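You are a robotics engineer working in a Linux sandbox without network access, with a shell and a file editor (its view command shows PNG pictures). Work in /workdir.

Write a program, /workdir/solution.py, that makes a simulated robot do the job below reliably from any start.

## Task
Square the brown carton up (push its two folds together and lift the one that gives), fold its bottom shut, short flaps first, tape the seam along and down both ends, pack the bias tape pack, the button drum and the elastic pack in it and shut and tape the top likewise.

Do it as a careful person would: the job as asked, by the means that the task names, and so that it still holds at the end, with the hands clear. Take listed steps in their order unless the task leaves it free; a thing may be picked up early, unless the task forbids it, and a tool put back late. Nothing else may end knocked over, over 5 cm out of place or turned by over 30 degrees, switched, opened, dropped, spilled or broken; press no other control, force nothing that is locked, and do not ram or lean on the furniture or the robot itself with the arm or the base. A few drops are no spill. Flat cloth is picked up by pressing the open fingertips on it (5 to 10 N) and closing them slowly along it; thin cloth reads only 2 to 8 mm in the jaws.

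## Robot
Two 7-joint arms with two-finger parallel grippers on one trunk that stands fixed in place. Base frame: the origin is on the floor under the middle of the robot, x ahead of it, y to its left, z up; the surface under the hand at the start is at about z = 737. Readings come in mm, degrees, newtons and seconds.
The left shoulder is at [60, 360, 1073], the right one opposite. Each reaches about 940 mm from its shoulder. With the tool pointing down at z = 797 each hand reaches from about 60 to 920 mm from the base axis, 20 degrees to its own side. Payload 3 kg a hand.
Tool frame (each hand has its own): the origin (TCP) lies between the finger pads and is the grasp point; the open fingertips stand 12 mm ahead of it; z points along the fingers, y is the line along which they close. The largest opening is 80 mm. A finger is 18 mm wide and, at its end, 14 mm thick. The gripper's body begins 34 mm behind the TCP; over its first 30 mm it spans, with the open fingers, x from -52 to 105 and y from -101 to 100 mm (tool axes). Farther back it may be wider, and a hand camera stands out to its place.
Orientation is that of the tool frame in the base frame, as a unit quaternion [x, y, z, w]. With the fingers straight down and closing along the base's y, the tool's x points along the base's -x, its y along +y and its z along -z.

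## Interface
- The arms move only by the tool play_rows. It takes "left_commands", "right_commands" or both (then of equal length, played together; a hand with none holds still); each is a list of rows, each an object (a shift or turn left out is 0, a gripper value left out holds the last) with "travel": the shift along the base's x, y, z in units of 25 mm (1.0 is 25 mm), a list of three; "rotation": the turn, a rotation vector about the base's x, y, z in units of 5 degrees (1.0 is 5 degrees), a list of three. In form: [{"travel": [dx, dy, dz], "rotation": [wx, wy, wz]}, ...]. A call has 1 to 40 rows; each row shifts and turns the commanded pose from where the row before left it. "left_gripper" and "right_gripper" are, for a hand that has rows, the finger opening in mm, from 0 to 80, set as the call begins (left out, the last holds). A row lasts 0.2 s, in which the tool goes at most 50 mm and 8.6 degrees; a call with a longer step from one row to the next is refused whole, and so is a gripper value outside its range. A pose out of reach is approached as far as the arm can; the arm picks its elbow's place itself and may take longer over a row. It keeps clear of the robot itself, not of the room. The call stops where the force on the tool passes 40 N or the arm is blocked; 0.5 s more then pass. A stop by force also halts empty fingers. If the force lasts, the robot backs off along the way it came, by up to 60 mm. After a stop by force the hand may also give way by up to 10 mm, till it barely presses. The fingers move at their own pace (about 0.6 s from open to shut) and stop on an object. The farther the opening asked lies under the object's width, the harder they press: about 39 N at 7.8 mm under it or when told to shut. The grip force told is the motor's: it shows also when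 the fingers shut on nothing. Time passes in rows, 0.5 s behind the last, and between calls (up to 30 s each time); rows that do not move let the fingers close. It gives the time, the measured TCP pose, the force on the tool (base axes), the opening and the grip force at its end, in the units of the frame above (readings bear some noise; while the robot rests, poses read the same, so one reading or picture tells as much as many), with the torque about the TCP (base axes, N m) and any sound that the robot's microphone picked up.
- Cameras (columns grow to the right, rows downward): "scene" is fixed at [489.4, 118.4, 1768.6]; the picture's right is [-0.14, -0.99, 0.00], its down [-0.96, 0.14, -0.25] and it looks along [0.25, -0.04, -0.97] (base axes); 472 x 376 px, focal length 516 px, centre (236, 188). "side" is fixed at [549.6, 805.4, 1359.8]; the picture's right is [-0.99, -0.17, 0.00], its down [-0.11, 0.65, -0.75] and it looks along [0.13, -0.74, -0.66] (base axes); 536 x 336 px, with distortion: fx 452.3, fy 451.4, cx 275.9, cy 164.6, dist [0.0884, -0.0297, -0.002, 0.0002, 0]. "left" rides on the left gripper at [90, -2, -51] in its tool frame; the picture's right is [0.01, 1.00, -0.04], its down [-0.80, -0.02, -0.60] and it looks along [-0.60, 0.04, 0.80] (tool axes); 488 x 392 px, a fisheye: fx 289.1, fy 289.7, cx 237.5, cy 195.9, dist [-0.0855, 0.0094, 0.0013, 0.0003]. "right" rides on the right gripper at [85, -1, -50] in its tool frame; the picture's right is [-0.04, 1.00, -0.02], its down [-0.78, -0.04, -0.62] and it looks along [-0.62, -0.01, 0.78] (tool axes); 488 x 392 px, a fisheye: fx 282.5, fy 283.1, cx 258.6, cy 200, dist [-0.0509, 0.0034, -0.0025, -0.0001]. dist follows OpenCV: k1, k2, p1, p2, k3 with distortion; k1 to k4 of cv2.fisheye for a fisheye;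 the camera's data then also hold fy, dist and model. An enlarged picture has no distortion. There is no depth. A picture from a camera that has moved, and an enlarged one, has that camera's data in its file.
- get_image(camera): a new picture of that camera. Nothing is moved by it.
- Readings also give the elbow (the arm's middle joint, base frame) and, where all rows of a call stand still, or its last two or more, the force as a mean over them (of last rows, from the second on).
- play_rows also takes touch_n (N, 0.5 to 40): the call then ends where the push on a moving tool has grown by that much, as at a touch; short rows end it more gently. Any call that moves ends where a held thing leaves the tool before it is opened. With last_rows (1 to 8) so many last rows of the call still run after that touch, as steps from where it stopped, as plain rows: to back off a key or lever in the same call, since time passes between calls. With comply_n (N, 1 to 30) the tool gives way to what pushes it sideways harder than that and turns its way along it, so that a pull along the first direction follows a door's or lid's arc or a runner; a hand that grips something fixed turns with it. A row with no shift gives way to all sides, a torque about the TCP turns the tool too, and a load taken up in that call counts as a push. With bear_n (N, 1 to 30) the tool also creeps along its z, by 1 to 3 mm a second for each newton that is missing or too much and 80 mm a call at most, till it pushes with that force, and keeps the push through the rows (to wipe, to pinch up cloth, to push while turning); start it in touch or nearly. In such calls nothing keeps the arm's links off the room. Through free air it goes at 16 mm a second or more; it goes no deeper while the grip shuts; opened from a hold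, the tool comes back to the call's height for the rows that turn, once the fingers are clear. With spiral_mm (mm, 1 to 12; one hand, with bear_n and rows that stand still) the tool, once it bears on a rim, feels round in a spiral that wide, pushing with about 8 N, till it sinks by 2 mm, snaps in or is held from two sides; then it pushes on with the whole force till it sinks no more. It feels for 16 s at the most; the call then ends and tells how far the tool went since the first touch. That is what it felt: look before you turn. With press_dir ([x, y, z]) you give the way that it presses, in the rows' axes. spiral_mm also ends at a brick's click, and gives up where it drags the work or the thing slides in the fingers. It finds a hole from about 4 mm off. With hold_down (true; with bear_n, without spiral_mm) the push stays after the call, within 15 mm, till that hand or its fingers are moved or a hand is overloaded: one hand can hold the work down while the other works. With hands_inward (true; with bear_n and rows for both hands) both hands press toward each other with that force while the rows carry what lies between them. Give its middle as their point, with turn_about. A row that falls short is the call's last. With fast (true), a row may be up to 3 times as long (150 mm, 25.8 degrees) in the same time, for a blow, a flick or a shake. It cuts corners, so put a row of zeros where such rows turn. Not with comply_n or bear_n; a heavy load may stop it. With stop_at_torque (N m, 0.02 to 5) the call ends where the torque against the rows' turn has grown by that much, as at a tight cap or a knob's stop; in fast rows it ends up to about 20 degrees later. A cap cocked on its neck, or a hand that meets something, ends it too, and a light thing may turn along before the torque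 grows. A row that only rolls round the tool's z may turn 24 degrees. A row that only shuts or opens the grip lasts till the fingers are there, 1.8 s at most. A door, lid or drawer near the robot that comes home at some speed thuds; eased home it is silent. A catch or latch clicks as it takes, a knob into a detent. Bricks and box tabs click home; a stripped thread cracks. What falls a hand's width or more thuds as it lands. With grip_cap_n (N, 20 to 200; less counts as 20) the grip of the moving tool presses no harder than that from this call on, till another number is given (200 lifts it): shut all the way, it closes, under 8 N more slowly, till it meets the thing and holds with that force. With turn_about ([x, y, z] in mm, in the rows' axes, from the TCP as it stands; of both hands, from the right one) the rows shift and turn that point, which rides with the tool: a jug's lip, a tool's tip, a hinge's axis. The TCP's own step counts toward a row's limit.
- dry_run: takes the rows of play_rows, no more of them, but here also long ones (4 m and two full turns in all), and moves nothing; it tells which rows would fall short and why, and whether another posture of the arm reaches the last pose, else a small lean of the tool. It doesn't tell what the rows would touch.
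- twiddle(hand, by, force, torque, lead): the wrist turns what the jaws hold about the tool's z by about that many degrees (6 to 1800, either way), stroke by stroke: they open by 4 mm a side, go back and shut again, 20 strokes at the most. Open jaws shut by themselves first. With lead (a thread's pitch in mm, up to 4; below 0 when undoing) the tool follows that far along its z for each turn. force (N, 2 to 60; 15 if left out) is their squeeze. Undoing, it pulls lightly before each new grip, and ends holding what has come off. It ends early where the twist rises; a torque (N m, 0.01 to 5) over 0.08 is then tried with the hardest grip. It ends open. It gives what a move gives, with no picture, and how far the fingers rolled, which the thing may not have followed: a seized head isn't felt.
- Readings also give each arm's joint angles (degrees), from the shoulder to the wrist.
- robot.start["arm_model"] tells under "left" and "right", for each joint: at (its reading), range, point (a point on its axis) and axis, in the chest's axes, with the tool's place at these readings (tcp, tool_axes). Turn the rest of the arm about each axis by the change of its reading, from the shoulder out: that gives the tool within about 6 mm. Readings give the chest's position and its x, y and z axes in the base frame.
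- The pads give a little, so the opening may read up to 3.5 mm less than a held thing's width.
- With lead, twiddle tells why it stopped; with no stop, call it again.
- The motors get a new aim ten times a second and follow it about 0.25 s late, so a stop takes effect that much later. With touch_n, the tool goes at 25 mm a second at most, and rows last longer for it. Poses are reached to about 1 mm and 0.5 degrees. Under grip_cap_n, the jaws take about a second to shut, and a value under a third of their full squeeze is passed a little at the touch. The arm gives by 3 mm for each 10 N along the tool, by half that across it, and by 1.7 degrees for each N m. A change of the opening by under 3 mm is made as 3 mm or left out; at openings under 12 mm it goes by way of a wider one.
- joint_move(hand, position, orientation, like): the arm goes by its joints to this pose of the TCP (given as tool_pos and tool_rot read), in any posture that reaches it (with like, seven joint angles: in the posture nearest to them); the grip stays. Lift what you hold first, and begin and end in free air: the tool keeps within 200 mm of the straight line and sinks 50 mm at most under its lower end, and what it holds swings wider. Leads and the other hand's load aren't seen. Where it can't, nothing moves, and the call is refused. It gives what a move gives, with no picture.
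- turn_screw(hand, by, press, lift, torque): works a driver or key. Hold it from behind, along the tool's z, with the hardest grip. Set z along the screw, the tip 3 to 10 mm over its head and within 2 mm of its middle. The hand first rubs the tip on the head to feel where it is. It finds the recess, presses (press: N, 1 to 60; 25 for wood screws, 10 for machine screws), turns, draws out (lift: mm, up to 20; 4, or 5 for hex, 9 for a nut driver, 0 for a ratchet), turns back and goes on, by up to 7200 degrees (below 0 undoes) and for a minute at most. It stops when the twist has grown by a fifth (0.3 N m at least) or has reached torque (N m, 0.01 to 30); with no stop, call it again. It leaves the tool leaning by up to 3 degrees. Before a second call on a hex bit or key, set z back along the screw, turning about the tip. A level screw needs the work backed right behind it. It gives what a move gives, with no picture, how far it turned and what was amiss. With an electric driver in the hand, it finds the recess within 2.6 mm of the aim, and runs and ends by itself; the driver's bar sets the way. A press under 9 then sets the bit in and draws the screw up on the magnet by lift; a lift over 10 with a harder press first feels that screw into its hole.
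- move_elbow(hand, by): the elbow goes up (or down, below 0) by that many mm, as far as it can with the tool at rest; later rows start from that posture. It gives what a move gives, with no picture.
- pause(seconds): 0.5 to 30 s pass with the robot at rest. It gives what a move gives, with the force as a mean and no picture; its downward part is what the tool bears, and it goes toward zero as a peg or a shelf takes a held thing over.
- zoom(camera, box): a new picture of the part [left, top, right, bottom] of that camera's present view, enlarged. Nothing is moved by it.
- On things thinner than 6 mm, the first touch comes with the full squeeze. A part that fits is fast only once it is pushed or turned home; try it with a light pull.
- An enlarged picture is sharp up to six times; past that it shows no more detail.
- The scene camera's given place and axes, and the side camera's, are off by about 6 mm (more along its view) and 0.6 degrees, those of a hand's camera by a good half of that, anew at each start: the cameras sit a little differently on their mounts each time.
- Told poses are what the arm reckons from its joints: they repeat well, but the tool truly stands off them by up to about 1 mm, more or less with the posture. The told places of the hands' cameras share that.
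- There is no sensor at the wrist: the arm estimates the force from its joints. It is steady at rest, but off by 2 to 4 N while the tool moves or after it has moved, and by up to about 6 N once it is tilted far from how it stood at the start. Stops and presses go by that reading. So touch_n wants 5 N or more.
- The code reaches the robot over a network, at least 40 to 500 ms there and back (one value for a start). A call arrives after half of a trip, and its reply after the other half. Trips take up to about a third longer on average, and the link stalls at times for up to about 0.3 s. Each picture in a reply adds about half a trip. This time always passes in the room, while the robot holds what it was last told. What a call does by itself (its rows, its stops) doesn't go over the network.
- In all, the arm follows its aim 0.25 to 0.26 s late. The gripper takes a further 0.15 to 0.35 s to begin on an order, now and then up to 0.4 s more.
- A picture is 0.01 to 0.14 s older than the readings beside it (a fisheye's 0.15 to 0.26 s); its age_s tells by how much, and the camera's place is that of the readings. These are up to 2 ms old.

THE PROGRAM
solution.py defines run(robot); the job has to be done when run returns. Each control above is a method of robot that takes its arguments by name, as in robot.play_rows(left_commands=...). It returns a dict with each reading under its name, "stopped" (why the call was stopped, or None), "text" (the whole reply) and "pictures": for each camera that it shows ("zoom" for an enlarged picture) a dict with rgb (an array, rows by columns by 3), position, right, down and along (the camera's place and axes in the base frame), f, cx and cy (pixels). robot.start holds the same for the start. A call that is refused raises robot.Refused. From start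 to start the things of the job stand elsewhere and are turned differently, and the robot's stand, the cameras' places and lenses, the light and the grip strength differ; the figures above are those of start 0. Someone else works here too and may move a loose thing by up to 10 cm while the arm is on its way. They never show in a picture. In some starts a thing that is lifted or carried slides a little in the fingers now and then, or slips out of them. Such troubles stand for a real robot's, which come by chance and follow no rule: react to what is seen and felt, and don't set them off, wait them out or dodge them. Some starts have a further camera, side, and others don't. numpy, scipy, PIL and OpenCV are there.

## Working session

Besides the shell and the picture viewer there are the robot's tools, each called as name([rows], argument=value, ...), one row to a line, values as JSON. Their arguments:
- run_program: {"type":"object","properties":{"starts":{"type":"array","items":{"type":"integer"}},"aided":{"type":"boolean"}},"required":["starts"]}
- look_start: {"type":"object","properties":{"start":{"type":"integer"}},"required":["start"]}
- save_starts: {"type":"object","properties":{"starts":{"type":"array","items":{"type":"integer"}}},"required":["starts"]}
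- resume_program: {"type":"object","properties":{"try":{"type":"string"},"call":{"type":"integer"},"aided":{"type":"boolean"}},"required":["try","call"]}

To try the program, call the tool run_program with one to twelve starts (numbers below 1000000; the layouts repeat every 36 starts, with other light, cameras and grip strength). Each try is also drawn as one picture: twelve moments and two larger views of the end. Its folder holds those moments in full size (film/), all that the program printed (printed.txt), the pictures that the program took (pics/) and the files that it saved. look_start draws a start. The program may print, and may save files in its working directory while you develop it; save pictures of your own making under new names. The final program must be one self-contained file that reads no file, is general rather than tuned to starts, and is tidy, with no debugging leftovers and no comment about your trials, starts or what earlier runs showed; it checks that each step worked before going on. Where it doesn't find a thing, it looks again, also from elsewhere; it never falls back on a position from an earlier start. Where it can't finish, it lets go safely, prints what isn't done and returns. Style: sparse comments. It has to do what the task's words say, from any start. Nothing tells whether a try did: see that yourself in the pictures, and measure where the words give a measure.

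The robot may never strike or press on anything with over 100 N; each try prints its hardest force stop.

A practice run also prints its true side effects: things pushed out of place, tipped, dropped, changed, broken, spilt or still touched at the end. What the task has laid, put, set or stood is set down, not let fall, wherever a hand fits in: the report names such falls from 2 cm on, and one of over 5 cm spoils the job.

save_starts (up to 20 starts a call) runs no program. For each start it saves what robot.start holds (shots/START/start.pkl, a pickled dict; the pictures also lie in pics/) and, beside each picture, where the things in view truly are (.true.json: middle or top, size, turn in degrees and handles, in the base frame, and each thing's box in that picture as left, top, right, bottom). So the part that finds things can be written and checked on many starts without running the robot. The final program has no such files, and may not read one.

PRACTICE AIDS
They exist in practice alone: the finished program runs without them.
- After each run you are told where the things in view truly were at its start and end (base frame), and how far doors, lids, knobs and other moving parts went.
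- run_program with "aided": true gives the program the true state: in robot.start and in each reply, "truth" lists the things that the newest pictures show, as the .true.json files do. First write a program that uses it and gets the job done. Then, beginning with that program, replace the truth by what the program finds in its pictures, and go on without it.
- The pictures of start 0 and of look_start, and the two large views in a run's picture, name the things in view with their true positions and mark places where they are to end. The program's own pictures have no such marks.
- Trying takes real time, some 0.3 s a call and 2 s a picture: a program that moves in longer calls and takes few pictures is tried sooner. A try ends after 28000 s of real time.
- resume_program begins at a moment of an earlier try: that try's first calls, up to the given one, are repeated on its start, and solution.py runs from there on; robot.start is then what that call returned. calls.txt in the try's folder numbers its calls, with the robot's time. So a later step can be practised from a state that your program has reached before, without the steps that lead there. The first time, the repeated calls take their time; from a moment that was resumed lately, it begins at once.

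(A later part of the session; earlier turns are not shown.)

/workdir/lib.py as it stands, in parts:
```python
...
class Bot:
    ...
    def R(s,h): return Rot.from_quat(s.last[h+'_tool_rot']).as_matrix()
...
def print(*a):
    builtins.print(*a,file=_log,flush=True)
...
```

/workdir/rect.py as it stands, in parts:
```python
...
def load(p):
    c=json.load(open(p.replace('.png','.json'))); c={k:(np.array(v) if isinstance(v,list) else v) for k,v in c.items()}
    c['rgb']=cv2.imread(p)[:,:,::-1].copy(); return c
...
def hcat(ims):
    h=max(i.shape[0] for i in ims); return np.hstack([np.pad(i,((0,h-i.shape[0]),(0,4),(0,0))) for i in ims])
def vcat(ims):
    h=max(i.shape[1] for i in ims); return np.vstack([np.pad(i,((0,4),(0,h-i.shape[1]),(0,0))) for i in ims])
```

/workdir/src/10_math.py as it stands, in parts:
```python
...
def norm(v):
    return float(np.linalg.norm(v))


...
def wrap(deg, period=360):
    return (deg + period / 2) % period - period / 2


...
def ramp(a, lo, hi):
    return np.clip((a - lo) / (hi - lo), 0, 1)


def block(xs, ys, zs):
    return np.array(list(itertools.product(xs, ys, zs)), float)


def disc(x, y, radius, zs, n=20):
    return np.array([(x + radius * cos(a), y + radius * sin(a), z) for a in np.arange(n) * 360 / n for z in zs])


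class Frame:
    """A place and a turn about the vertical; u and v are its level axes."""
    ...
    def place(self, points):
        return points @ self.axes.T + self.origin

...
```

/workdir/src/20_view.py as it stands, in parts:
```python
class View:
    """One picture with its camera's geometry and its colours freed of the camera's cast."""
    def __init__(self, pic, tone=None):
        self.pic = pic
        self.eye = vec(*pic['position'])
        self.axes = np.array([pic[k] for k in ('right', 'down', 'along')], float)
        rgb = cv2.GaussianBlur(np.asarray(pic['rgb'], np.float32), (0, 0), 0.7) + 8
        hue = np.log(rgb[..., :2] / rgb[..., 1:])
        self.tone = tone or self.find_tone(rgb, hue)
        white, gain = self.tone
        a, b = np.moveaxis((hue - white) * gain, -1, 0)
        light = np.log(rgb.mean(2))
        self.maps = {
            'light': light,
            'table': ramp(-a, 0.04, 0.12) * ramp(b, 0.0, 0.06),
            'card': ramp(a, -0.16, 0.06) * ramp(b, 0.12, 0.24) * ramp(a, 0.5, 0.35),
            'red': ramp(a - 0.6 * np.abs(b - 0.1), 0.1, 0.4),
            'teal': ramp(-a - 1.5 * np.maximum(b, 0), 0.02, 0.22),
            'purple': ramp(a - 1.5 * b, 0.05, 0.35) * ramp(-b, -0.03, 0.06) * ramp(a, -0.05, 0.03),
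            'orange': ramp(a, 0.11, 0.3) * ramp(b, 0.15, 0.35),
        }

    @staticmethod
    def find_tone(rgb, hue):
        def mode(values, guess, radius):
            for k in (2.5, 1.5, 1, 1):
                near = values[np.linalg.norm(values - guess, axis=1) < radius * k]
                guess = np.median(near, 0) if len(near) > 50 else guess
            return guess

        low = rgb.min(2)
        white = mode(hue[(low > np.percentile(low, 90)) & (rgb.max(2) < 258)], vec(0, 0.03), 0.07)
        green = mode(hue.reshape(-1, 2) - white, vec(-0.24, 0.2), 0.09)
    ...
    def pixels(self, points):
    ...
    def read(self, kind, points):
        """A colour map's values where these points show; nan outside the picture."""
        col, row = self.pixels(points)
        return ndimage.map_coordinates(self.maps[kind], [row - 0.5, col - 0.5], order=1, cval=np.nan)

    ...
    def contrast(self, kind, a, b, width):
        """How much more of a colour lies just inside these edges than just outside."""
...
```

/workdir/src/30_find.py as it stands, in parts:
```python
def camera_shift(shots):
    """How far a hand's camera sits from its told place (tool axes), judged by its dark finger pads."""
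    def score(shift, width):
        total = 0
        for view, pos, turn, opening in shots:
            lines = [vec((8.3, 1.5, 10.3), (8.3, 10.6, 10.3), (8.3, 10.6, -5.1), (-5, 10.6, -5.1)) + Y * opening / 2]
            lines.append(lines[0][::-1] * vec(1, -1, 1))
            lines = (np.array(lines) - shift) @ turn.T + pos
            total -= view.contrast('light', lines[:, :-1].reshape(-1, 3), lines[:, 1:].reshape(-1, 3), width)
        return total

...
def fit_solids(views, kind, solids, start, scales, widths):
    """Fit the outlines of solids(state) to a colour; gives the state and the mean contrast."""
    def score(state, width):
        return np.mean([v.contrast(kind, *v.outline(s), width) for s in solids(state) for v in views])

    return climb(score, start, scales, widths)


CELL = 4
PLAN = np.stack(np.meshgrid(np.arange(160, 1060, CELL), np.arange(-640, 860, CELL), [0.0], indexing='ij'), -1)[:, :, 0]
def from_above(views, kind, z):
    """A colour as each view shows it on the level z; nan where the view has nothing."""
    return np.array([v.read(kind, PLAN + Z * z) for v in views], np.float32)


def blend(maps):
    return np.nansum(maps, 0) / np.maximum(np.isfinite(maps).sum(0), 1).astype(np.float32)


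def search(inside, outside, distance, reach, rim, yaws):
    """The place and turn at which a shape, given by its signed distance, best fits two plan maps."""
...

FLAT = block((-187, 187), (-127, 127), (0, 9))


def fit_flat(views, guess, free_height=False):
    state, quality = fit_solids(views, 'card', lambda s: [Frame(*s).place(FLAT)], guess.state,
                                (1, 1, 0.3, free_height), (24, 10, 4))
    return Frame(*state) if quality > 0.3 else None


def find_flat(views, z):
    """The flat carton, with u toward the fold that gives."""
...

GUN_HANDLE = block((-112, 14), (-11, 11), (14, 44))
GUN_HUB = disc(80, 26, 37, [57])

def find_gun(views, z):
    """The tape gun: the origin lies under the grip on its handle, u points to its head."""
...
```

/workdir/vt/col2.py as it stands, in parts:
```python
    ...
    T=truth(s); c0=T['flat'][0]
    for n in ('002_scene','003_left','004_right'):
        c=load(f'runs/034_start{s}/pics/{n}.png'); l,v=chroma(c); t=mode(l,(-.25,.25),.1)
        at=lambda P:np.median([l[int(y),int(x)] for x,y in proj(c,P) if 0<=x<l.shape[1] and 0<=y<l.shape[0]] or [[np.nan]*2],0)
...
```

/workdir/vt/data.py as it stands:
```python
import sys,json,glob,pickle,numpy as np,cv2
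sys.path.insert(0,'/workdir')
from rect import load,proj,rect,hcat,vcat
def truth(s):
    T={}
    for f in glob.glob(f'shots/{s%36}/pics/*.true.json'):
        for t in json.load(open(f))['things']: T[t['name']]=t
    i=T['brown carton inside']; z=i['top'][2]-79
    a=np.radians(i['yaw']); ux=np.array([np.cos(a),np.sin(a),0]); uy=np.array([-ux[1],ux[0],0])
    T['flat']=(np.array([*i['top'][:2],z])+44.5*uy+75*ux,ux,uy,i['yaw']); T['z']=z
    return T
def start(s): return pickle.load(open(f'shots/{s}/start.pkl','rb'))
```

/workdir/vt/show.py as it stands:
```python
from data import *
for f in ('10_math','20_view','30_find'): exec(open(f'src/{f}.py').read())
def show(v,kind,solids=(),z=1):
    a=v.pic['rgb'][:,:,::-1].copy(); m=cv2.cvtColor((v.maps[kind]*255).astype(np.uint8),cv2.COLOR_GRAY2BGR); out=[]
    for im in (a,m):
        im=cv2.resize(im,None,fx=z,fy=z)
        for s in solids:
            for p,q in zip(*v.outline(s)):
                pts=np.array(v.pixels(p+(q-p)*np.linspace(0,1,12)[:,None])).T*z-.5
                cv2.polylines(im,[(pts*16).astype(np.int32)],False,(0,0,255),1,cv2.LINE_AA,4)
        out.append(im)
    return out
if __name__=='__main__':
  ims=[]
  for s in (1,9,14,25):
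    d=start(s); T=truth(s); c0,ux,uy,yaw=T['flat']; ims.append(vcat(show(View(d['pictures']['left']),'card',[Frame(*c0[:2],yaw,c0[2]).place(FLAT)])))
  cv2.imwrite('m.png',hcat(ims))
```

View /workdir/m.png

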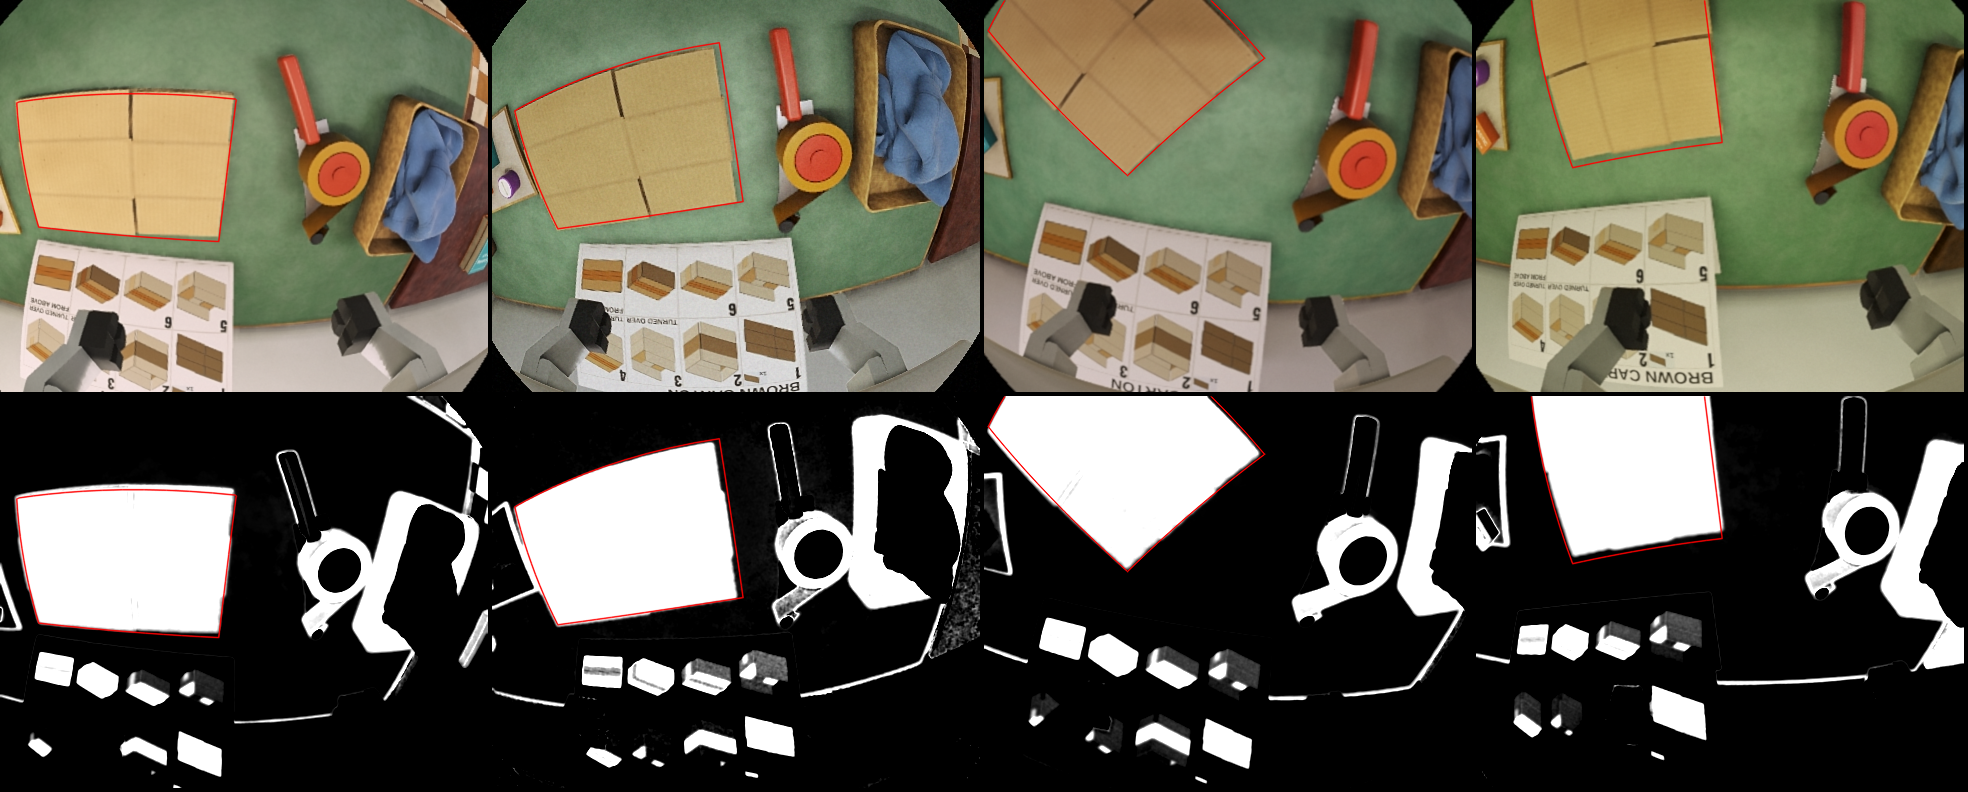

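```bash
cd /workdir && python3 - <<'E'
s=open('src/20_view.py').read()
s=s.replace("light = np.log(rgb.mean(2))\n","light = rgb.mean(2)\n").replace("'light': light,","'light': np.minimum(light / light.mean(), 1.2),\n            'dark': ramp(light / light.mean(), 0.75, 0.3),")
open('src/20_view.py','w').write(s)
s=open('src/30_find.py').read()
s=s.replace("total -= view.contrast('light'","total += view.contrast('dark'").replace("block((-187, 187), (-127, 127), (0, 9))","block((-183.5, 183.5), (-126.5, 126.5), (0, 11))").replace("block((-112, 14), (-11, 11), (14, 44))","block((-111, 18), (-10.5, 10.5), (14, 44))").replace("disc(80, 26, 37, [57])","disc(76, 26, 37, [57])").replace("u - 80","u - 76")
open('src/30_find.py','w').write(s)
E
python3 vt/flat.py
```

```text
[ 2.08  0.54 -1.58]
[3.18 2.26 3.78]
[ -6.65  -4.51 -11.38]
[11.05  6.46  5.78]

[  1.52  -0.55   0.51   0.1    0.42   1.97  -1.97   2.97   0.04   0.47 183.28 126.4   13.45]
[3.22 2.67 4.3  0.69 0.08 2.05 1.51 2.32 0.5  0.08 1.99 1.65 3.97]
[ -3.92  -8.95  -8.07  -1.25   0.23  -1.16  -5.65  -1.19  -1.14   0.28 180.1  122.74   4.  ]
[ 10.59   4.16   8.32   1.84   0.58   6.77   1.03   7.94   0.99   0.59 188.6  130.93  21.67]

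[  -0.41    1.13   -0.11   75.42   26.91   36.92    0.81 -110.49   18.74   -9.09   11.77    0.68]
[1.24 1.62 0.31 1.47 1.77 0.72 0.03 1.36 3.98 1.72 1.49 0.04]
[  -2.75   -2.64   -0.72   73.1    22.95   35.49    0.76 -113.41    9.95  -13.75    9.3     0.61]
[   2.35    3.67    0.39   78.73   29.98   38.03    0.86 -108.23   23.9    -6.9    14.64    0.74]
```

```bash
cd /workdir && sed -i 's/(8.3, 1.5, 10.3), (8.3, 10.6, 10.3), (8.3, 10.6, -5.1), (-5, 10.6, -5.1)/(8.3, 1.5, 11), (8.3, 9.3, 11), (8.3, 9.3, -4.1), (-5, 9.3, -4.1)/' src/30_find.py && python3 vt/flat.py
```

```text
[0.12 0.66 0.51]
[2.85 2.54 3.5 ]
[-8.53 -7.57 -8.85]
[5.94 6.41 7.86]

[  1.52  -0.55   0.51   0.1    0.42   1.48  -0.39   0.9    0.09   0.46 183.44 126.78  11.16]
[3.22 2.67 4.3  0.69 0.08 2.74 1.63 2.37 0.53 0.08 2.17 1.58 4.39]
[ -3.92  -8.95  -8.07  -1.25   0.23  -2.24  -5.14  -3.63  -1.09   0.28 178.21 123.06   3.19]
[ 10.59   4.16   8.32   1.84   0.58  12.36   3.61   5.64   1.11   0.59 187.98 130.2   23.9 ]

[   0.04    0.11   -0.17   75.68   25.71   36.69    0.81 -108.91   17.07   -9.93   10.71    0.68]
[ 1.48  1.46  0.31  1.55  1.65  0.73  0.03  1.04 10.66  1.58  1.29  0.03]
[  -2.88   -3.29   -0.69   73.11   22.02   35.22    0.76 -110.82  -19.32  -14.24    8.06    0.62]
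[   2.94    2.07    0.4    78.67   28.23   37.81    0.86 -107.05   24.61   -7.89   12.89    0.74]
```

```bash
cd /workdir && sed -i "s/'teal': ramp(-a - 1.5 \* np.maximum(b, 0), 0.02, 0.22),/'teal': ramp(-a - 1.5 * np.abs(b + 0.03), -0.02, 0.2),/" src/20_view.py && cat >> src/30_find.py <<'E'
GOODS = {
    'bias tape pack': ('teal', block((-35, 35), (-22.5, 22.5), (0, 30))),
    'button drum': ('purple', disc(0, 0, 24.5, (0, 32))),
    'elastic pack': ('orange', block((-30, 30), (-20, 20), (0, 28))),
}


def spot_goods(views, name, z, near=None, within=200):
    """The rough place of one of the goods, by its colour."""
    colour = blend(from_above(views, GOODS[name][0], z + 30))
    region = 1 if near is None else np.float32(np.linalg.norm((PLAN - near)[..., :2], axis=2) < within)
    quality, x, y, _ = search(colour * region, (1 - colour)**2, lambda u, v: np.interp(np.hypot(u, v), (0, 26, 55, 99), (-9, 0, CELL, 48)),
                              84, 30, [0])
    return vec(x, y, z) if quality > 0.12 else None


def fit_goods(views, name, spot):
    """The foot and the turn of one of the goods, and its size against the usual one."""
    kind, shape = GOODS[name]
    around = np.nanmean(views[-1].read('table', spot + disc(0, 0, 55, [0], 36)))
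    foot = spot[2] + (0 if around > 0.75 else 11)

    def fit(state, free_size, widths):
        return fit_solids(views, kind, lambda s: [Frame(*s[:3], foot).place(shape * (1 + 0.08 * np.tanh(s[3])))],
                          state, (1, 1, 3 * (len(shape) == 8), 0.3 * free_size), widths)

    state, _ = max((fit((*spot[:2], yaw, 0), False, (12, 6)) for yaw in range(0, 180, 45)), key=lambda f: f[1])
    state, quality = fit(state, True, (5, 3))
    return (Frame(*state[:3], foot), 1 + 0.08 * np.tanh(state[3])) if quality > 0.25 else None


E
cat > vt/items.py <<'E'
from show import *
np.set_printoptions(precision=2,suppress=True,linewidth=200)
E={n:[] for n in GOODS}; ims=[]
for s in range(36):
    d=start(s); T=truth(s); h='right'
    c=dict(d['pictures'][h]); R=Rotation.from_quat(d[h+'_tool_rot']).as_matrix(); P=np.array(d[h+'_tool_pos']); v=View(c)
    c=dict(c); c['position']=c['position']+R@camera_shift([(v,P,R,d[h+'_grip_width'])]); v=View(c); near=None
    for n in GOODS:
        p=spot_goods([v],n,T['z'],near); t=T[n]
        if p is None: print(s,n,'no spot'); continue
        if near is None: near=p
        r=fit_goods([v],n,p)
        if r is None: print(s,n,'no fit',p-t['centre']); ims.append(vcat(show(v,GOODS[n][0]))); continue
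        f,k=r; e=[*(f.origin-t['centre'])[:2],wrap(f.yaw-t['yaw'],180)*('pack' in n),f.origin[2]+k*GOODS[n][1][:,2].max()-t['foot_top_z'][1],2*k*GOODS[n][1][:,0].max()-t['size'][0]]; E[n].append(e)
        if max(np.abs(e))>7: print(s,n,np.array(e)); ims.append(vcat(show(v,GOODS[n][0],[f.place(GOODS[n][1]*k)])))
for n,A in E.items():
    A=np.array(A); print(n,A.mean(0),A.std(0),abs(A).max(0),sep='\n')
if ims: cv2.imwrite('m.png',hcat(ims[:4]))
E
time python3 vt/items.py
```

```text
5 button drum [-2.95  7.67  0.   -0.24 -1.43]
5 elastic pack [-2.53  7.58  1.    0.24  0.8 ]
9 bias tape pack [10.7   5.82 -0.68 -0.57 -1.  ]
9 elastic pack [-7.12  3.05  0.56  0.25  0.68]
16 button drum [ 7.54 -2.51  0.   -2.2   0.16]
bias tape pack
[ 1.97 -0.17  0.03 -1.79 -2.49]
[2.27 2.19 0.91 0.81 1.29]
[10.7   6.77  2.17  3.4   4.97]
button drum
[ 2.05  0.12  0.   -1.37 -1.35]
[2.23 2.05 0.   1.78 0.87]
[7.54 7.67 0.   5.56 2.96]
elastic pack
[ 0.29 -0.5   0.15 -1.23 -1.21]
[2.14 2.13 0.81 0.97 1.39]
[7.12 7.58 2.56 3.04 4.43]
real	0m19.030s
user	0m19.150s
sys	0m0.076s
```

```bash
cd /workdir && cat > vt/plan.py <<'E'
from show import *
import time
np.set_printoptions(precision=1,suppress=True,linewidth=200)
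ims=[]
for s in range(36,48):
    T=truth(s); vs=[View(load(f'runs/034_start{s}/pics/{n}.png')) for n in ('002_scene','003_left','004_right')]
    t0=time.time(); f=find_flat(vs,740); g=find_gun(vs[:2],T['z'])
    m=np.nan_to_num(from_above(vs,'table',T['z'])); free=(m.max(0)>.5).astype(np.uint8)
    free=cv2.morphologyEx(free,cv2.MORPH_OPEN,np.ones((3,3)))
    ys=[-200,0,200,400]; e=[PLAN[free[:,(y+640)//4].argmax(),0,0] for y in ys]
    print(s,f.origin-T['flat'][0],round(wrap(f.yaw-T['flat'][3]),1),g.state,np.array(e),round(time.time()-t0,1))
    im=(np.moveaxis(m,0,-1)*255).astype(np.uint8)[::-1,::-1].copy(); cv2.putText(im,str(s),(5,15),0,.5,(0,0,255)); ims.append(im)
cv2.imwrite('m.png',vcat([hcat(ims[i:i+4]) for i in (0,4,8)]))
E
python3 vt/plan.py
```

```text
36 [-5.   0.8  3.4] -0.3 [775.4 466.6  12.4 737. ] [344. 360. 372. 388.] 1.5
37 [5.1 2.5 1.2] 0.8 [570.4 377.5  19.8 746. ] [240. 256. 272. 288.] 1.5Traceback (most recent call last):
  File "/workdir/vt/plan.py", line 11, in <module>
    print(s,f.origin-T['flat'][0],round(wrap(f.yaw-T['flat'][3]),1),g.state,np.array(e),round(time.time()-t0,1))
            ^^^^^^^^
AttributeError: 'NoneType' object has no attribute 'origin'
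```

View /workdir/m.png

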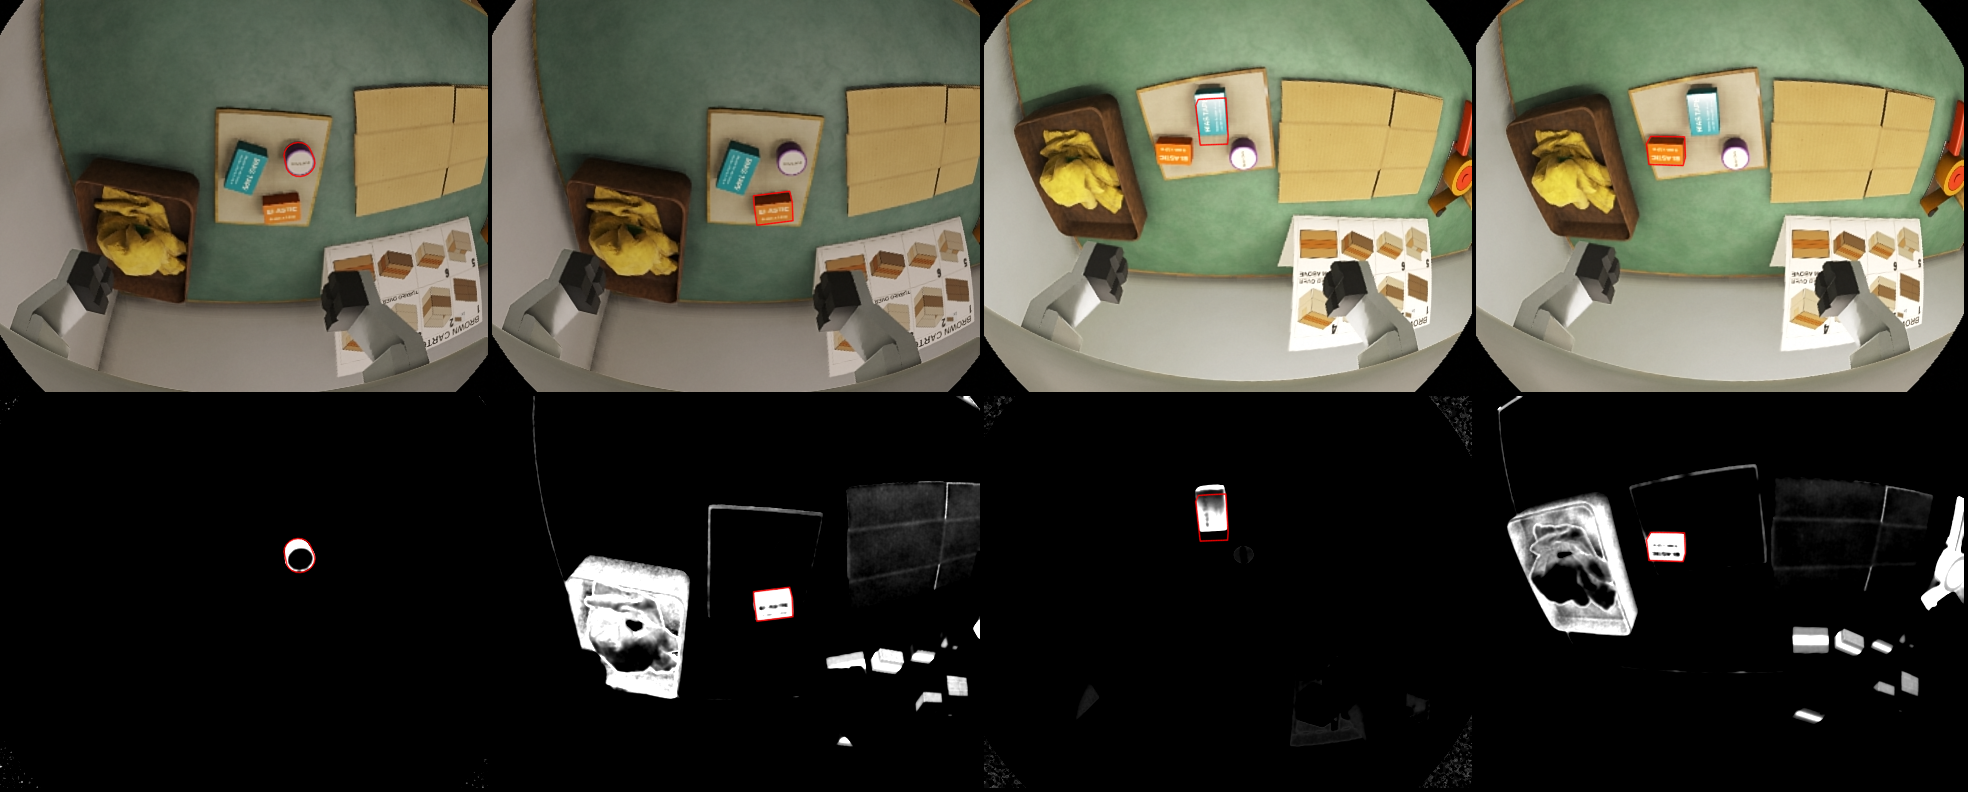

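```bash
cd /workdir && python3 - <<'E'
s=open('src/30_find.py').read()
s=s.replace('''def fit_flat(views, guess, free_height=False):
    state, quality = fit_solids(views, 'card', lambda s: [Frame(*s).place(FLAT)], guess.state,
                                (1, 1, 0.3, free_height), (24, 10, 4))
    return Frame(*state) if quality > 0.3 else None''','''def fit_flat(views, guess, rough=False):
    state, quality = fit_solids(views, 'card', lambda s: [Frame(*s).place(FLAT)], guess.state,
                                (1, 1, 0.3, rough), (24, 12) if rough else (24, 10, 5))
    return Frame(*state) if quality > 0.25 else None''')
open('src/30_find.py','w').write(s)
s=open('src/20_view.py').read()
s=s.replace('''        }

    @staticmethod''','''        }
        for kind in ('teal', 'purple', 'orange'):
            self.maps[kind] = cv2.morphologyEx(self.maps[kind], cv2.MORPH_CLOSE, np.ones((7, 7)))

    @staticmethod''')
open('src/20_view.py','w').write(s)
E
python3 vt/plan.py
```

```text
36 [-4.  -3.4 -1.4] -0.0 [775.4 466.6  12.4 737. ] [344. 360. 372. 388.] 1.5
37 [6.4 2.5 1. ] 1.1 [570.4 377.5  19.8 746. ] [240. 256. 272. 288.] 1.4
38 [-1.2 -5.6  4.6] 0.1 [658.2 441.5  24.2 730. ] [296. 284. 272. 260.] 1.4
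39 [-5.5  2.5  2.7] 0.1 [833.8 519.5  11.  742. ] [340. 344. 352. 356.] 1.5
40 [-0.4 -3.7  5.4] -0.2 [666.9 405.1   2.9 735. ] [244. 268. 288. 312.] 1.5
41 [ 2.3 -1.2 -0.6] 0.8 [750.  488.8  24.7 740. ] [404. 384. 368. 352.] 1.5Traceback (most recent call last):
  File "/workdir/vt/plan.py", line 11, in <module>
    print(s,f.origin-T['flat'][0],round(wrap(f.yaw-T['flat'][3]),1),g.state,np.array(e),round(time.time()-t0,1))
                                                                    ^^^^^^^
AttributeError: 'NoneType' object has no attribute 'state'
```

View /workdir/m.png

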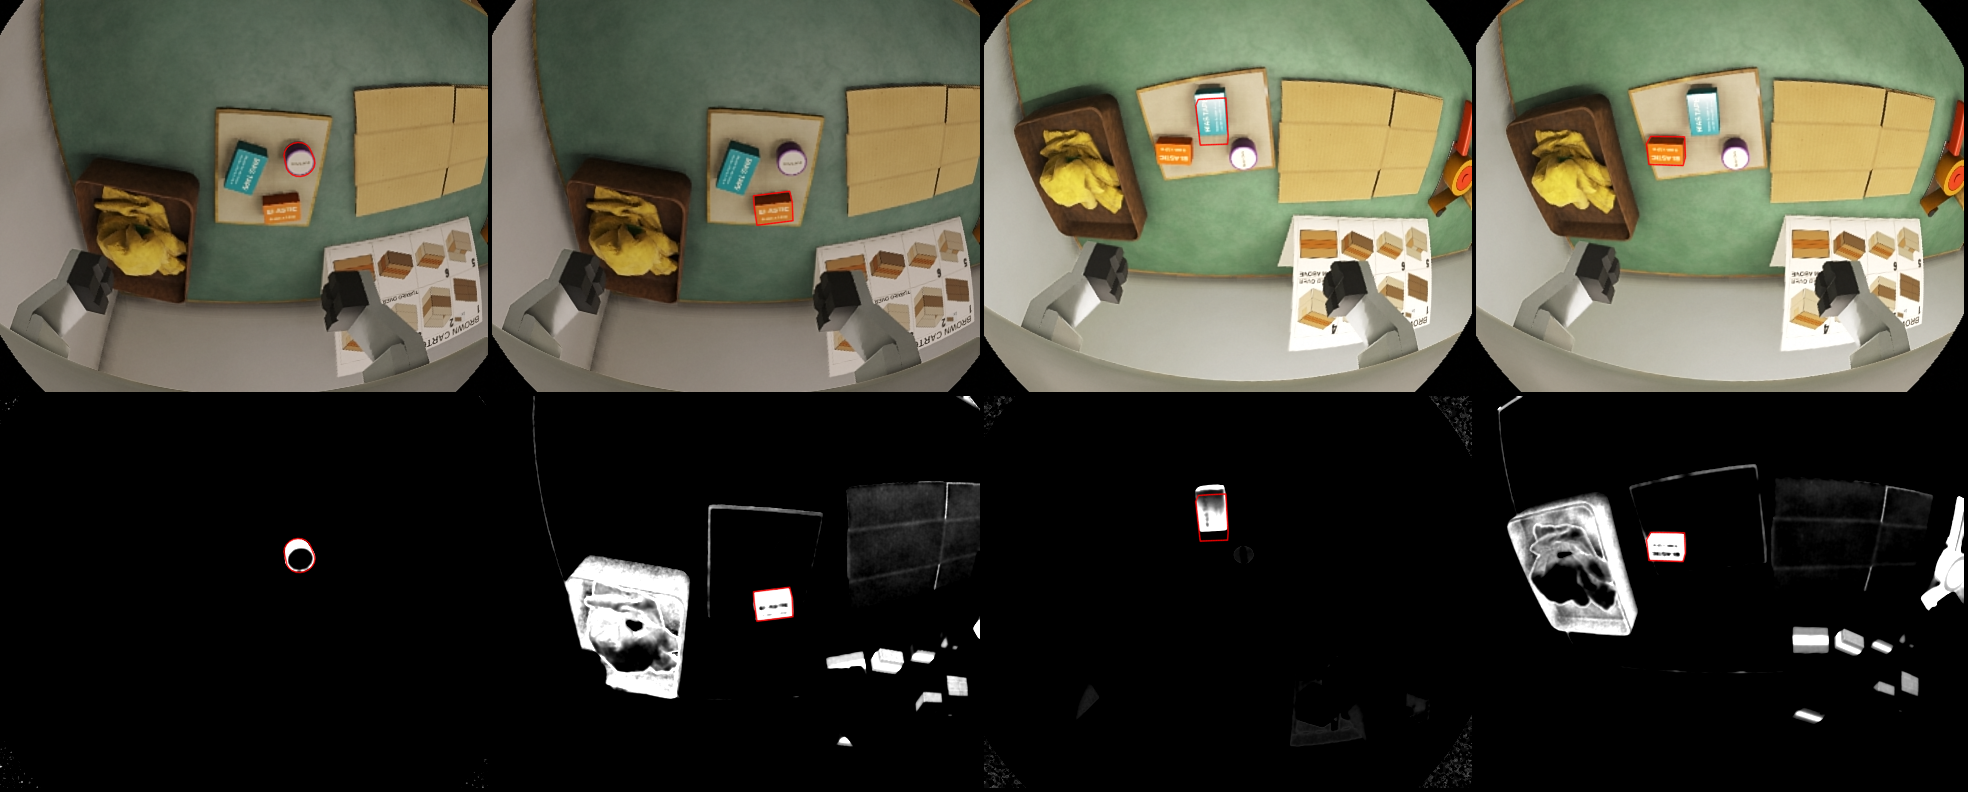

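```bash
cd /workdir && sed -i "s/g=find_gun(vs\[:2\],T\['z'\])/g=find_gun(vs[1:2],T['z']); g2=find_gun(vs[:1],T['z'])/; s/g.state,np/g and g.state,g2 and g2.state,np/" vt/plan.py && rm m.png; python3 vt/plan.py
```

```text
36 [-4.  -3.4 -1.4] -0.0 [775.7 474.1  11.7 737. ] [775.4 466.4  12.3 737. ] [344. 360. 372. 388.] 2.3
37 [6.4 2.5 1. ] 1.1 [549.7 372.1  20.7 746. ] [570.8 377.2  20.1 746. ] [240. 256. 272. 288.] 2.2
38 [-1.2 -5.6  4.6] 0.1 [658.3 441.6  24.3 730. ] [638.8 432.7  23.5 730. ] [296. 284. 272. 260.] 2.2
39 [-5.5  2.5  2.7] 0.1 [835.4 520.1  11.8 742. ] [833.  519.2  10.5 742. ] [340. 344. 352. 356.] 2.2
40 [-0.4 -3.7  5.4] -0.2 [666.5 405.5   3.2 735. ] [670.2 404.3   1.9 735. ] [244. 268. 288. 312.] 2.1
41 [ 2.3 -1.2 -0.6] 0.8 [739.7 464.1  25.6 740. ] [749.9 488.8  24.7 740. ] [404. 384. 368. 352.] 2.2
42 [4.2 5.7 1.5] 1.5 [673.  480.3  -0.5 748. ] [687.8 490.2  -1.6 748. ] [264. 284. 304. 324.] 2.3
43 [-5.6 -4.   1.3] 1.2 [747.7 515.1   6.1 736. ] [743.5 511.1   5.7 736. ] [372. 376. 384. 396.] 2.3
44 [-1.1  3.9  5.5] 0.3 [546.9 601.3 -12.1 735. ] [552.5 604.8 -12.5 735. ] [324. 304. 284. 264.] 2.2
45 [-7.9 -1.5  6.5] -0.1 [564.1 371.1  11.8 744. ] [563.7 370.3  10.9 744. ] [304. 280. 260. 244.] 2.3
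46 [-0.8 -2.7 -1.9] 0.7 [686.9 434.1 -21.3 739. ] [692.  433.6 -22.  739. ] [284. 280. 280. 276.] 2.2
47 [-8.9  0.1  4.5] 0.5 [660.4 538.2   2.5 744. ] [659.9 549.5   2.  744. ] [364. 356. 332. 324.] 2.2
```

```bash
cd /workdir && cp m.png m2.png; cat > vt/gun.py <<'E'
from show import *
ims=[]
for s,n in ((37,'003_left'),(38,'002_scene'),(41,'003_left'),(42,'003_left')):
    T=truth(s); v=View(load(f'runs/034_start{s}/pics/{n}.png')); g=find_gun([v],T['z']); a=show(v,'red',[g.place(GUN_HANDLE),g.place(GUN_HUB)],2)
    x,y=[int(2*k) for k in v.pixels(g(0,0,40))]; x=max(x,150); y=max(y,150); ims.append(vcat([i[y-150:y+150,x-150:x+150] for i in a]))
cv2.imwrite('m.png',vcat([hcat(ims),cv2.resize(cv2.imread('m2.png'),None,fx=.8,fy=.8)]))
E
python3 vt/gun.py
```

```text
(no output)
```

View /workdir/m.png

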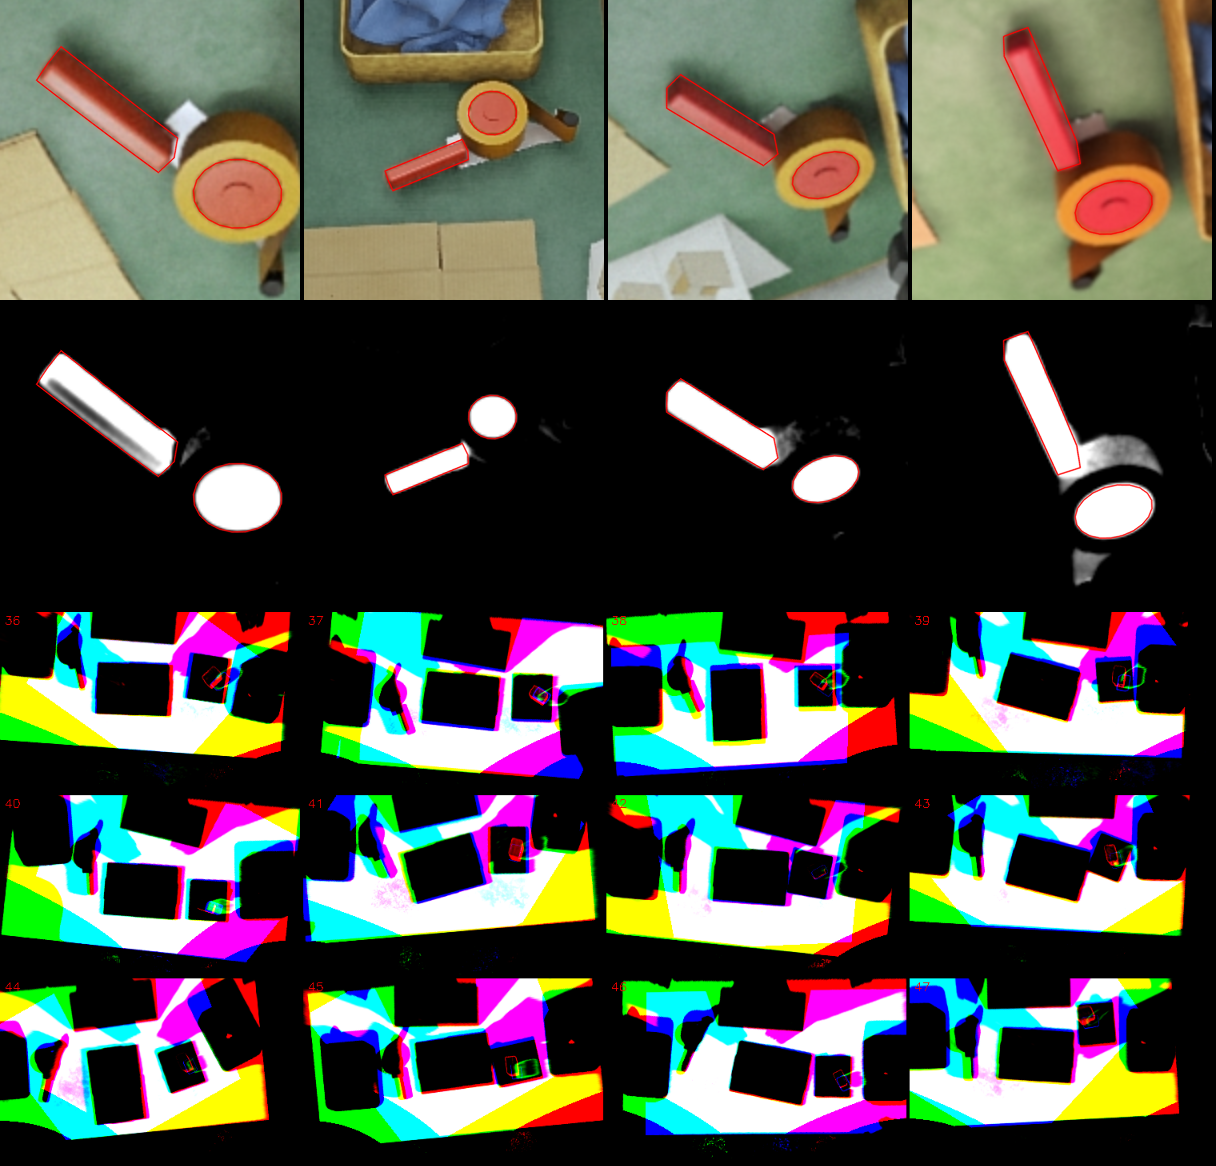

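```bash
cd /workdir && for r in 005 006; do cut -c1-130 runs/${r}_start0/log.txt | sed 's/B\[.*\]//' | head -18; done; cut -c1-130 runs/014_start0/log.txt | head -22
```

```text
above t=20 L [681.2 393.8 797.3] [0.9 0.9 2. ] R [663.6 -14.5 795.9] [ 1.6 -0.2 -1.6] rw=2 lb=0 rb=0 fb=0 bb=0 lt=0 rt=? ft=0 bt=0
real 21.372490406036377
press t=24 L [675.6 270.7 761. ] [-2.2  1.9  9.6] R [663.5 -14.9 796.7] [ 1.  -0.3  0. ] rw=2 lb=0 rb=0 fb=0 bb=0 lt=0 rt=? ft=0 b
dragged t=28 L [546.2 274.6 817. ] [0.6 2.  2.9] R [663.8 -14.6 796.4] [ 1.  -0.6 -0.8] rw=2 lb=0 rb=0 fb=0 bb=0 lt=0 rt=? ft=0 bt
   >> stops so far: 1, the hardest at 40 N | stopped in row 2 (right hand): the force on the tool passed its limit at 40 N (the re
low t=32 L [554.  400.1 754.4] [1.2 1.3 5. ] R [538.   -2.7 749.3] [-2.9 -3.3 10.5] rw=2 lb=0 rb=0 fb=0 bb=0 lt=0 rt=? ft=0 bt=0 [
   >> stops so far: 1, the hardest at 40 N
push270 t=33 L [554.5 401.8 755.6] [1.7 2.9 3.3] R [537.5   5.1 750.1] [ 1.2 -7.3 -1.7] rw=2 lb=0 rb=0 fb=0 bb=0 lt=0 rt=? ft=0 bt
   >> stops so far: 1, the hardest at 40 N
push262 t=34 L [555.4 403.9 756.7] [1.7 5.8 5.3] R [538.7  11.2 750.4] [ -0.8 -10.4  -0.9] rw=2 lb=0 rb=0 fb=0 bb=0 lt=0 rt=? ft=0
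   >> stops so far: 1, the hardest at 40 N
push254 t=35 L [555.7 405.4 757.5] [2.3 9.6 8.3] R [539.2  16.9 750.4] [ -2.7 -15.2  -0.8] rw=2 lb=0 rb=0 fb=0 bb=0 lt=0 rt=? ft=0
   >> stops so far: 1, the hardest at 40 N
push246 t=36 L [555.5 404.3 759.2] [ 1.6  9.1 11.1] R [539.1  26.  751.8] [  0.3 -13.8  -0.8] rw=2 lb=0 rb=0 fb=0 bb=0 lt=0 rt=? f
   >> stops so far: 1, the hardest at 40 N
push238 t=38 L [555.7 404.6 759.5] [ 1.9  8.4 10. ] R [539.3  34.2 752.7] [  0.7 -13.6  -2.2] rw=2 lb=0 rb=0 fb=0 bb=0 lt=0 rt=? f
   >> stops so far: 1, the hardest at 40 N
push230 t=39 L [556.1 405.  759.8] [ 0.6  8.1 11.3] R [540.1  41.4 752.9] [  0.9 -15.7  -1.2] rw=2 lb=0 rb=0 fb=0 bb=0 lt=0 rt=? f
press t=5 L [679.8 340.9 758.5] [-2.6  3.1  9.8] R [666.9  49.5 761.9] [-3.1 -4.2  5.8] rw=2 lw=2 lb=0 rb=0 fb=0 bb=0 lt=0 rt=? ft
drag t=8 L [522.6 241.7 758.4] [5.7 7.6 8.8] R [521.9 -49.6 762. ] [ 4.3 -0.1  7. ] rw=2 lw=2 lb=0 rb=0 fb=0 bb=0 lt=0 rt=? ft=0 b
low t=12 L [519.6 298.1 749.8] [ 1.9 -0.4  2. ] R [ 519.4 -110.1  752. ] [1.8 0.4 0.4] rw=2 lw=2 lb=0 rb=0 fb=0 bb=0 lt=0 rt=? ft=
push0 t=13 L [520.1 292.8 749.6] [ 1.8  4.4 -0.1] R [ 519.3 -102.2  750.9] [ 1.4 -0.6 -0.8] rw=2 lw=2 lb=0 rb=0 fb=0 bb=0 lt=0 rt=
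push4 t=14 L [520.7 289.5 749.9] [2.2 7.7 1.2] R [519.5 -99.8 752.1] [ 0.6 -4.1 -0.7] rw=2 lw=2 lb=0 rb=0 fb=0 bb=0 lt=0 rt=? ft=0
push8 t=15 L [521.  288.7 749.9] [ 1.5 14.2  2.2] R [519.2 -98.7 752.2] [ -0.1 -11.4  -2. ] rw=2 lw=2 lb=0 rb=0 fb=0 bb=0 lt=0 rt=
push12 t=16 L [520.2 288.3 749.8] [ 1.4 22.4  1.9] R [519.8 -98.9 752.9] [ -0.5 -19.3  -1.9] rw=2 lw=2 lb=0 rb=0 fb=0 bb=0 lt=0 rt
push16 t=17 L [520.1 288.2 749.7] [ 1.1 29.5  2.8] R [520.1 -98.8 753.5] [  0.  -28.5  -1.7] rw=2 lw=2 lb=0 rb=0 fb=0 bb=0 lt=0 rt
push20 t=18 L [520.4 288.  749.8] [ 1.5 36.7  3.3] R [521.  -98.8 754.1] [ -0.3 -37.3  -0.7] rw=2 lw=2 lb=0 rb=0 fb=0 bb=0 lt=0 rt
   >> stopped in row 2 (right hand): the force on the tool passed its limit at 44 N (the readings are from after the stop); the co
push24 t=18 L [520.2 287.9 750. ] [0.5 3.3 2.1] R [520.8 -99.3 754.6] [ 1.2 -3.4 -0.5] rw=2 lw=2 lb=0 rb=0 fb=0 bb=0 lt=0 rt=? ft=
th10 t=20 L [520.1 292.4 750. ] [0.  0.1 1.7] R [519.8 -96.5 770.8] [ 1.9 -0.2 -1.9] rw=2 lw=2 lb=0 rb=0 fb=0 bb=0 lt=0 rt=? ft=0 
th20 t=22 L [520.1 292.4 750.1] [-0.1  0.   1.6] R [520.2 -89.9 796.3] [ 0.9 -1.1 -1.7] rw=2 lw=2 lb=0 rb=0 fb=0 bb=0 lt=0 rt=? ft
th30 t=23 L [520.2 292.4 750. ] [ 0.3 -0.1  1.7] R [520.1 -78.4 819.1] [ 1.5 -0.2 -0.8] rw=2 lw=2 lb=0 rb=0 fb=0 bb=0 lt=0 rt=? ft
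th45 t=25 L [520.1 292.4 750.1] [ 0.3 -0.3  1.6] R [519.1 -54.2 850.9] [ 1.7 -1.4 -1.4] rw=2 lw=2 lb=0 rb=0 fb=0 bb=0 lt=0 rt=? ft
th60 t=28 L [520.1 297.1 753.3] [0.9 0.4 0.9] R [519.4 -23.3 874.4] [ 0.7 -1.8 -2. ] rw=2 lw=2 lb=0 rb=0 fb=0 bb=0 lt=0 rt=? ft=0 
th75 t=30 L [520.1 297.1 753.3] [0.9 0.4 0.9] R [520.2  13.1 889.4] [ 2.2 -1.4 -0.5] rw=2 lw=2 lb=0 rb=0 fb=0 bb=0 lt=0 rt=? ft=0 
75 t=30 L [520.1 297.1 753.3] [0.9 0.4 0.9] R [520.2  13.1 889.4] [ 2.2 -1.4 -0.5] rw=2 lw=2 lb=0 rb=0 fb=0 bb=0 lt=0 rt=? ft=0 bt
near t96 L 473,258,972 F 0.6,-0.1,2.3 R 473,-16,971 F 3.4,0.2,-1.3 W90 B[0 -0 0 0] T[0 0 0 0] c 424,121,864 y-90 t90
15 t97 L 473,240,968 F 2.0,4.0,7.1 R 474,3,968 F 3.1,-3.4,1.6 W90 B[13 13 0 0] T[0 0 -0 0] c 425,121,864 y-90 t90
30 t98 L 473,227,961 F 1.6,2.9,9.9 R 474,15,962 F 2.0,-2.7,6.7 W90 B[28 28 0 0] T[0 0 -0 0] c 425,121,864 y-90 t90
50 t99 L 473,213,948 F 1.9,0.6,9.2 R 474,28,949 F 4.0,-0.9,5.1 W90 B[48 47 0 0] T[0 0 -0 0] c 424,121,864 y-90 t90
70 t100 L 473,190,945 F 2.2,7.0,5.4 R 475,52,945 F 1.8,-6.3,0.8 W89 B[69 68 0 0] T[0 0 0 0] c 425,121,864 y-89 t90
90 t101 L 473,187,931 F 1.4,-4.3,8.7 R 474,54,932 F 4.3,4.3,3.4 W89 B[88 87 0 0] T[0 0 0 0] c 424,121,864 y-89 t90
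rel t104 L 472,232,958 F 1.2,-2.4,2.4 R 474,10,958 F 3.1,1.7,-1.3 W89 B[44 43 0 0] T[0 0 0 0] c 424,121,864 y-89 t90
rel t104 L 472,232,958 F 1.2,-2.4,2.4 R 474,10,958 F 3.1,1.7,-1.3 W89 B[44 43 0 0] T[0 0 0 0] c 424,121,864 y-89 t90
110 t106 L 472,190,917 F 2.7,-5.3,5.8 R 473,52,917 F 4.5,5.4,0.6 W89 B[108 108 0 0] T[0 0 1 0] c 424,121,864 y-89 t90
rel t109 L 472,232,958 F 1.0,-2.4,1.2 R 474,9,958 F 2.3,1.8,-0.7 W88 B[54 54 0 0] T[0 0 1 0] c 424,121,864 y-89 t90
122 t112 L 472,314,1041 F 0.6,-1.7,1.6 R 474,48,911 F 3.5,0.1,4.2 W88 B[54 119 1 -1] T[0 0 1 1] c 434,128,864 y-96 t90
135 t114 L 472,314,1041 F 0.6,-1.6,1.7 R 474,43,906 F 2.5,1.5,3.7 W88 B[54 129 1 -1] T[0 0 1 1] c 434,126,865 y-96 t90
rel t116 L 473,314,1041 F 0.6,-1.4,1.7 R 474,9,958 F 3.7,0.1,-1.2 W87 B[54 66 1 -1] T[0 0 1 1] c 433,132,864 y-96 t90
5s t122 L 473,314,1041 F 0.7,-1.3,1.5 R 474,10,958 F 3.8,0.1,-1.3 W87 B[54 66 1 -1] T[0 0 1 1] c 433,132,864 y-96 t90
end t123 L 473,314,1041 F 1.9,1.0,2.7 R 474,-71,1041 F 2.6,0.7,-3.0 W87 B[54 66 1 -1] T[0 0 1 1] c 433,132,864 y-96 t90
```

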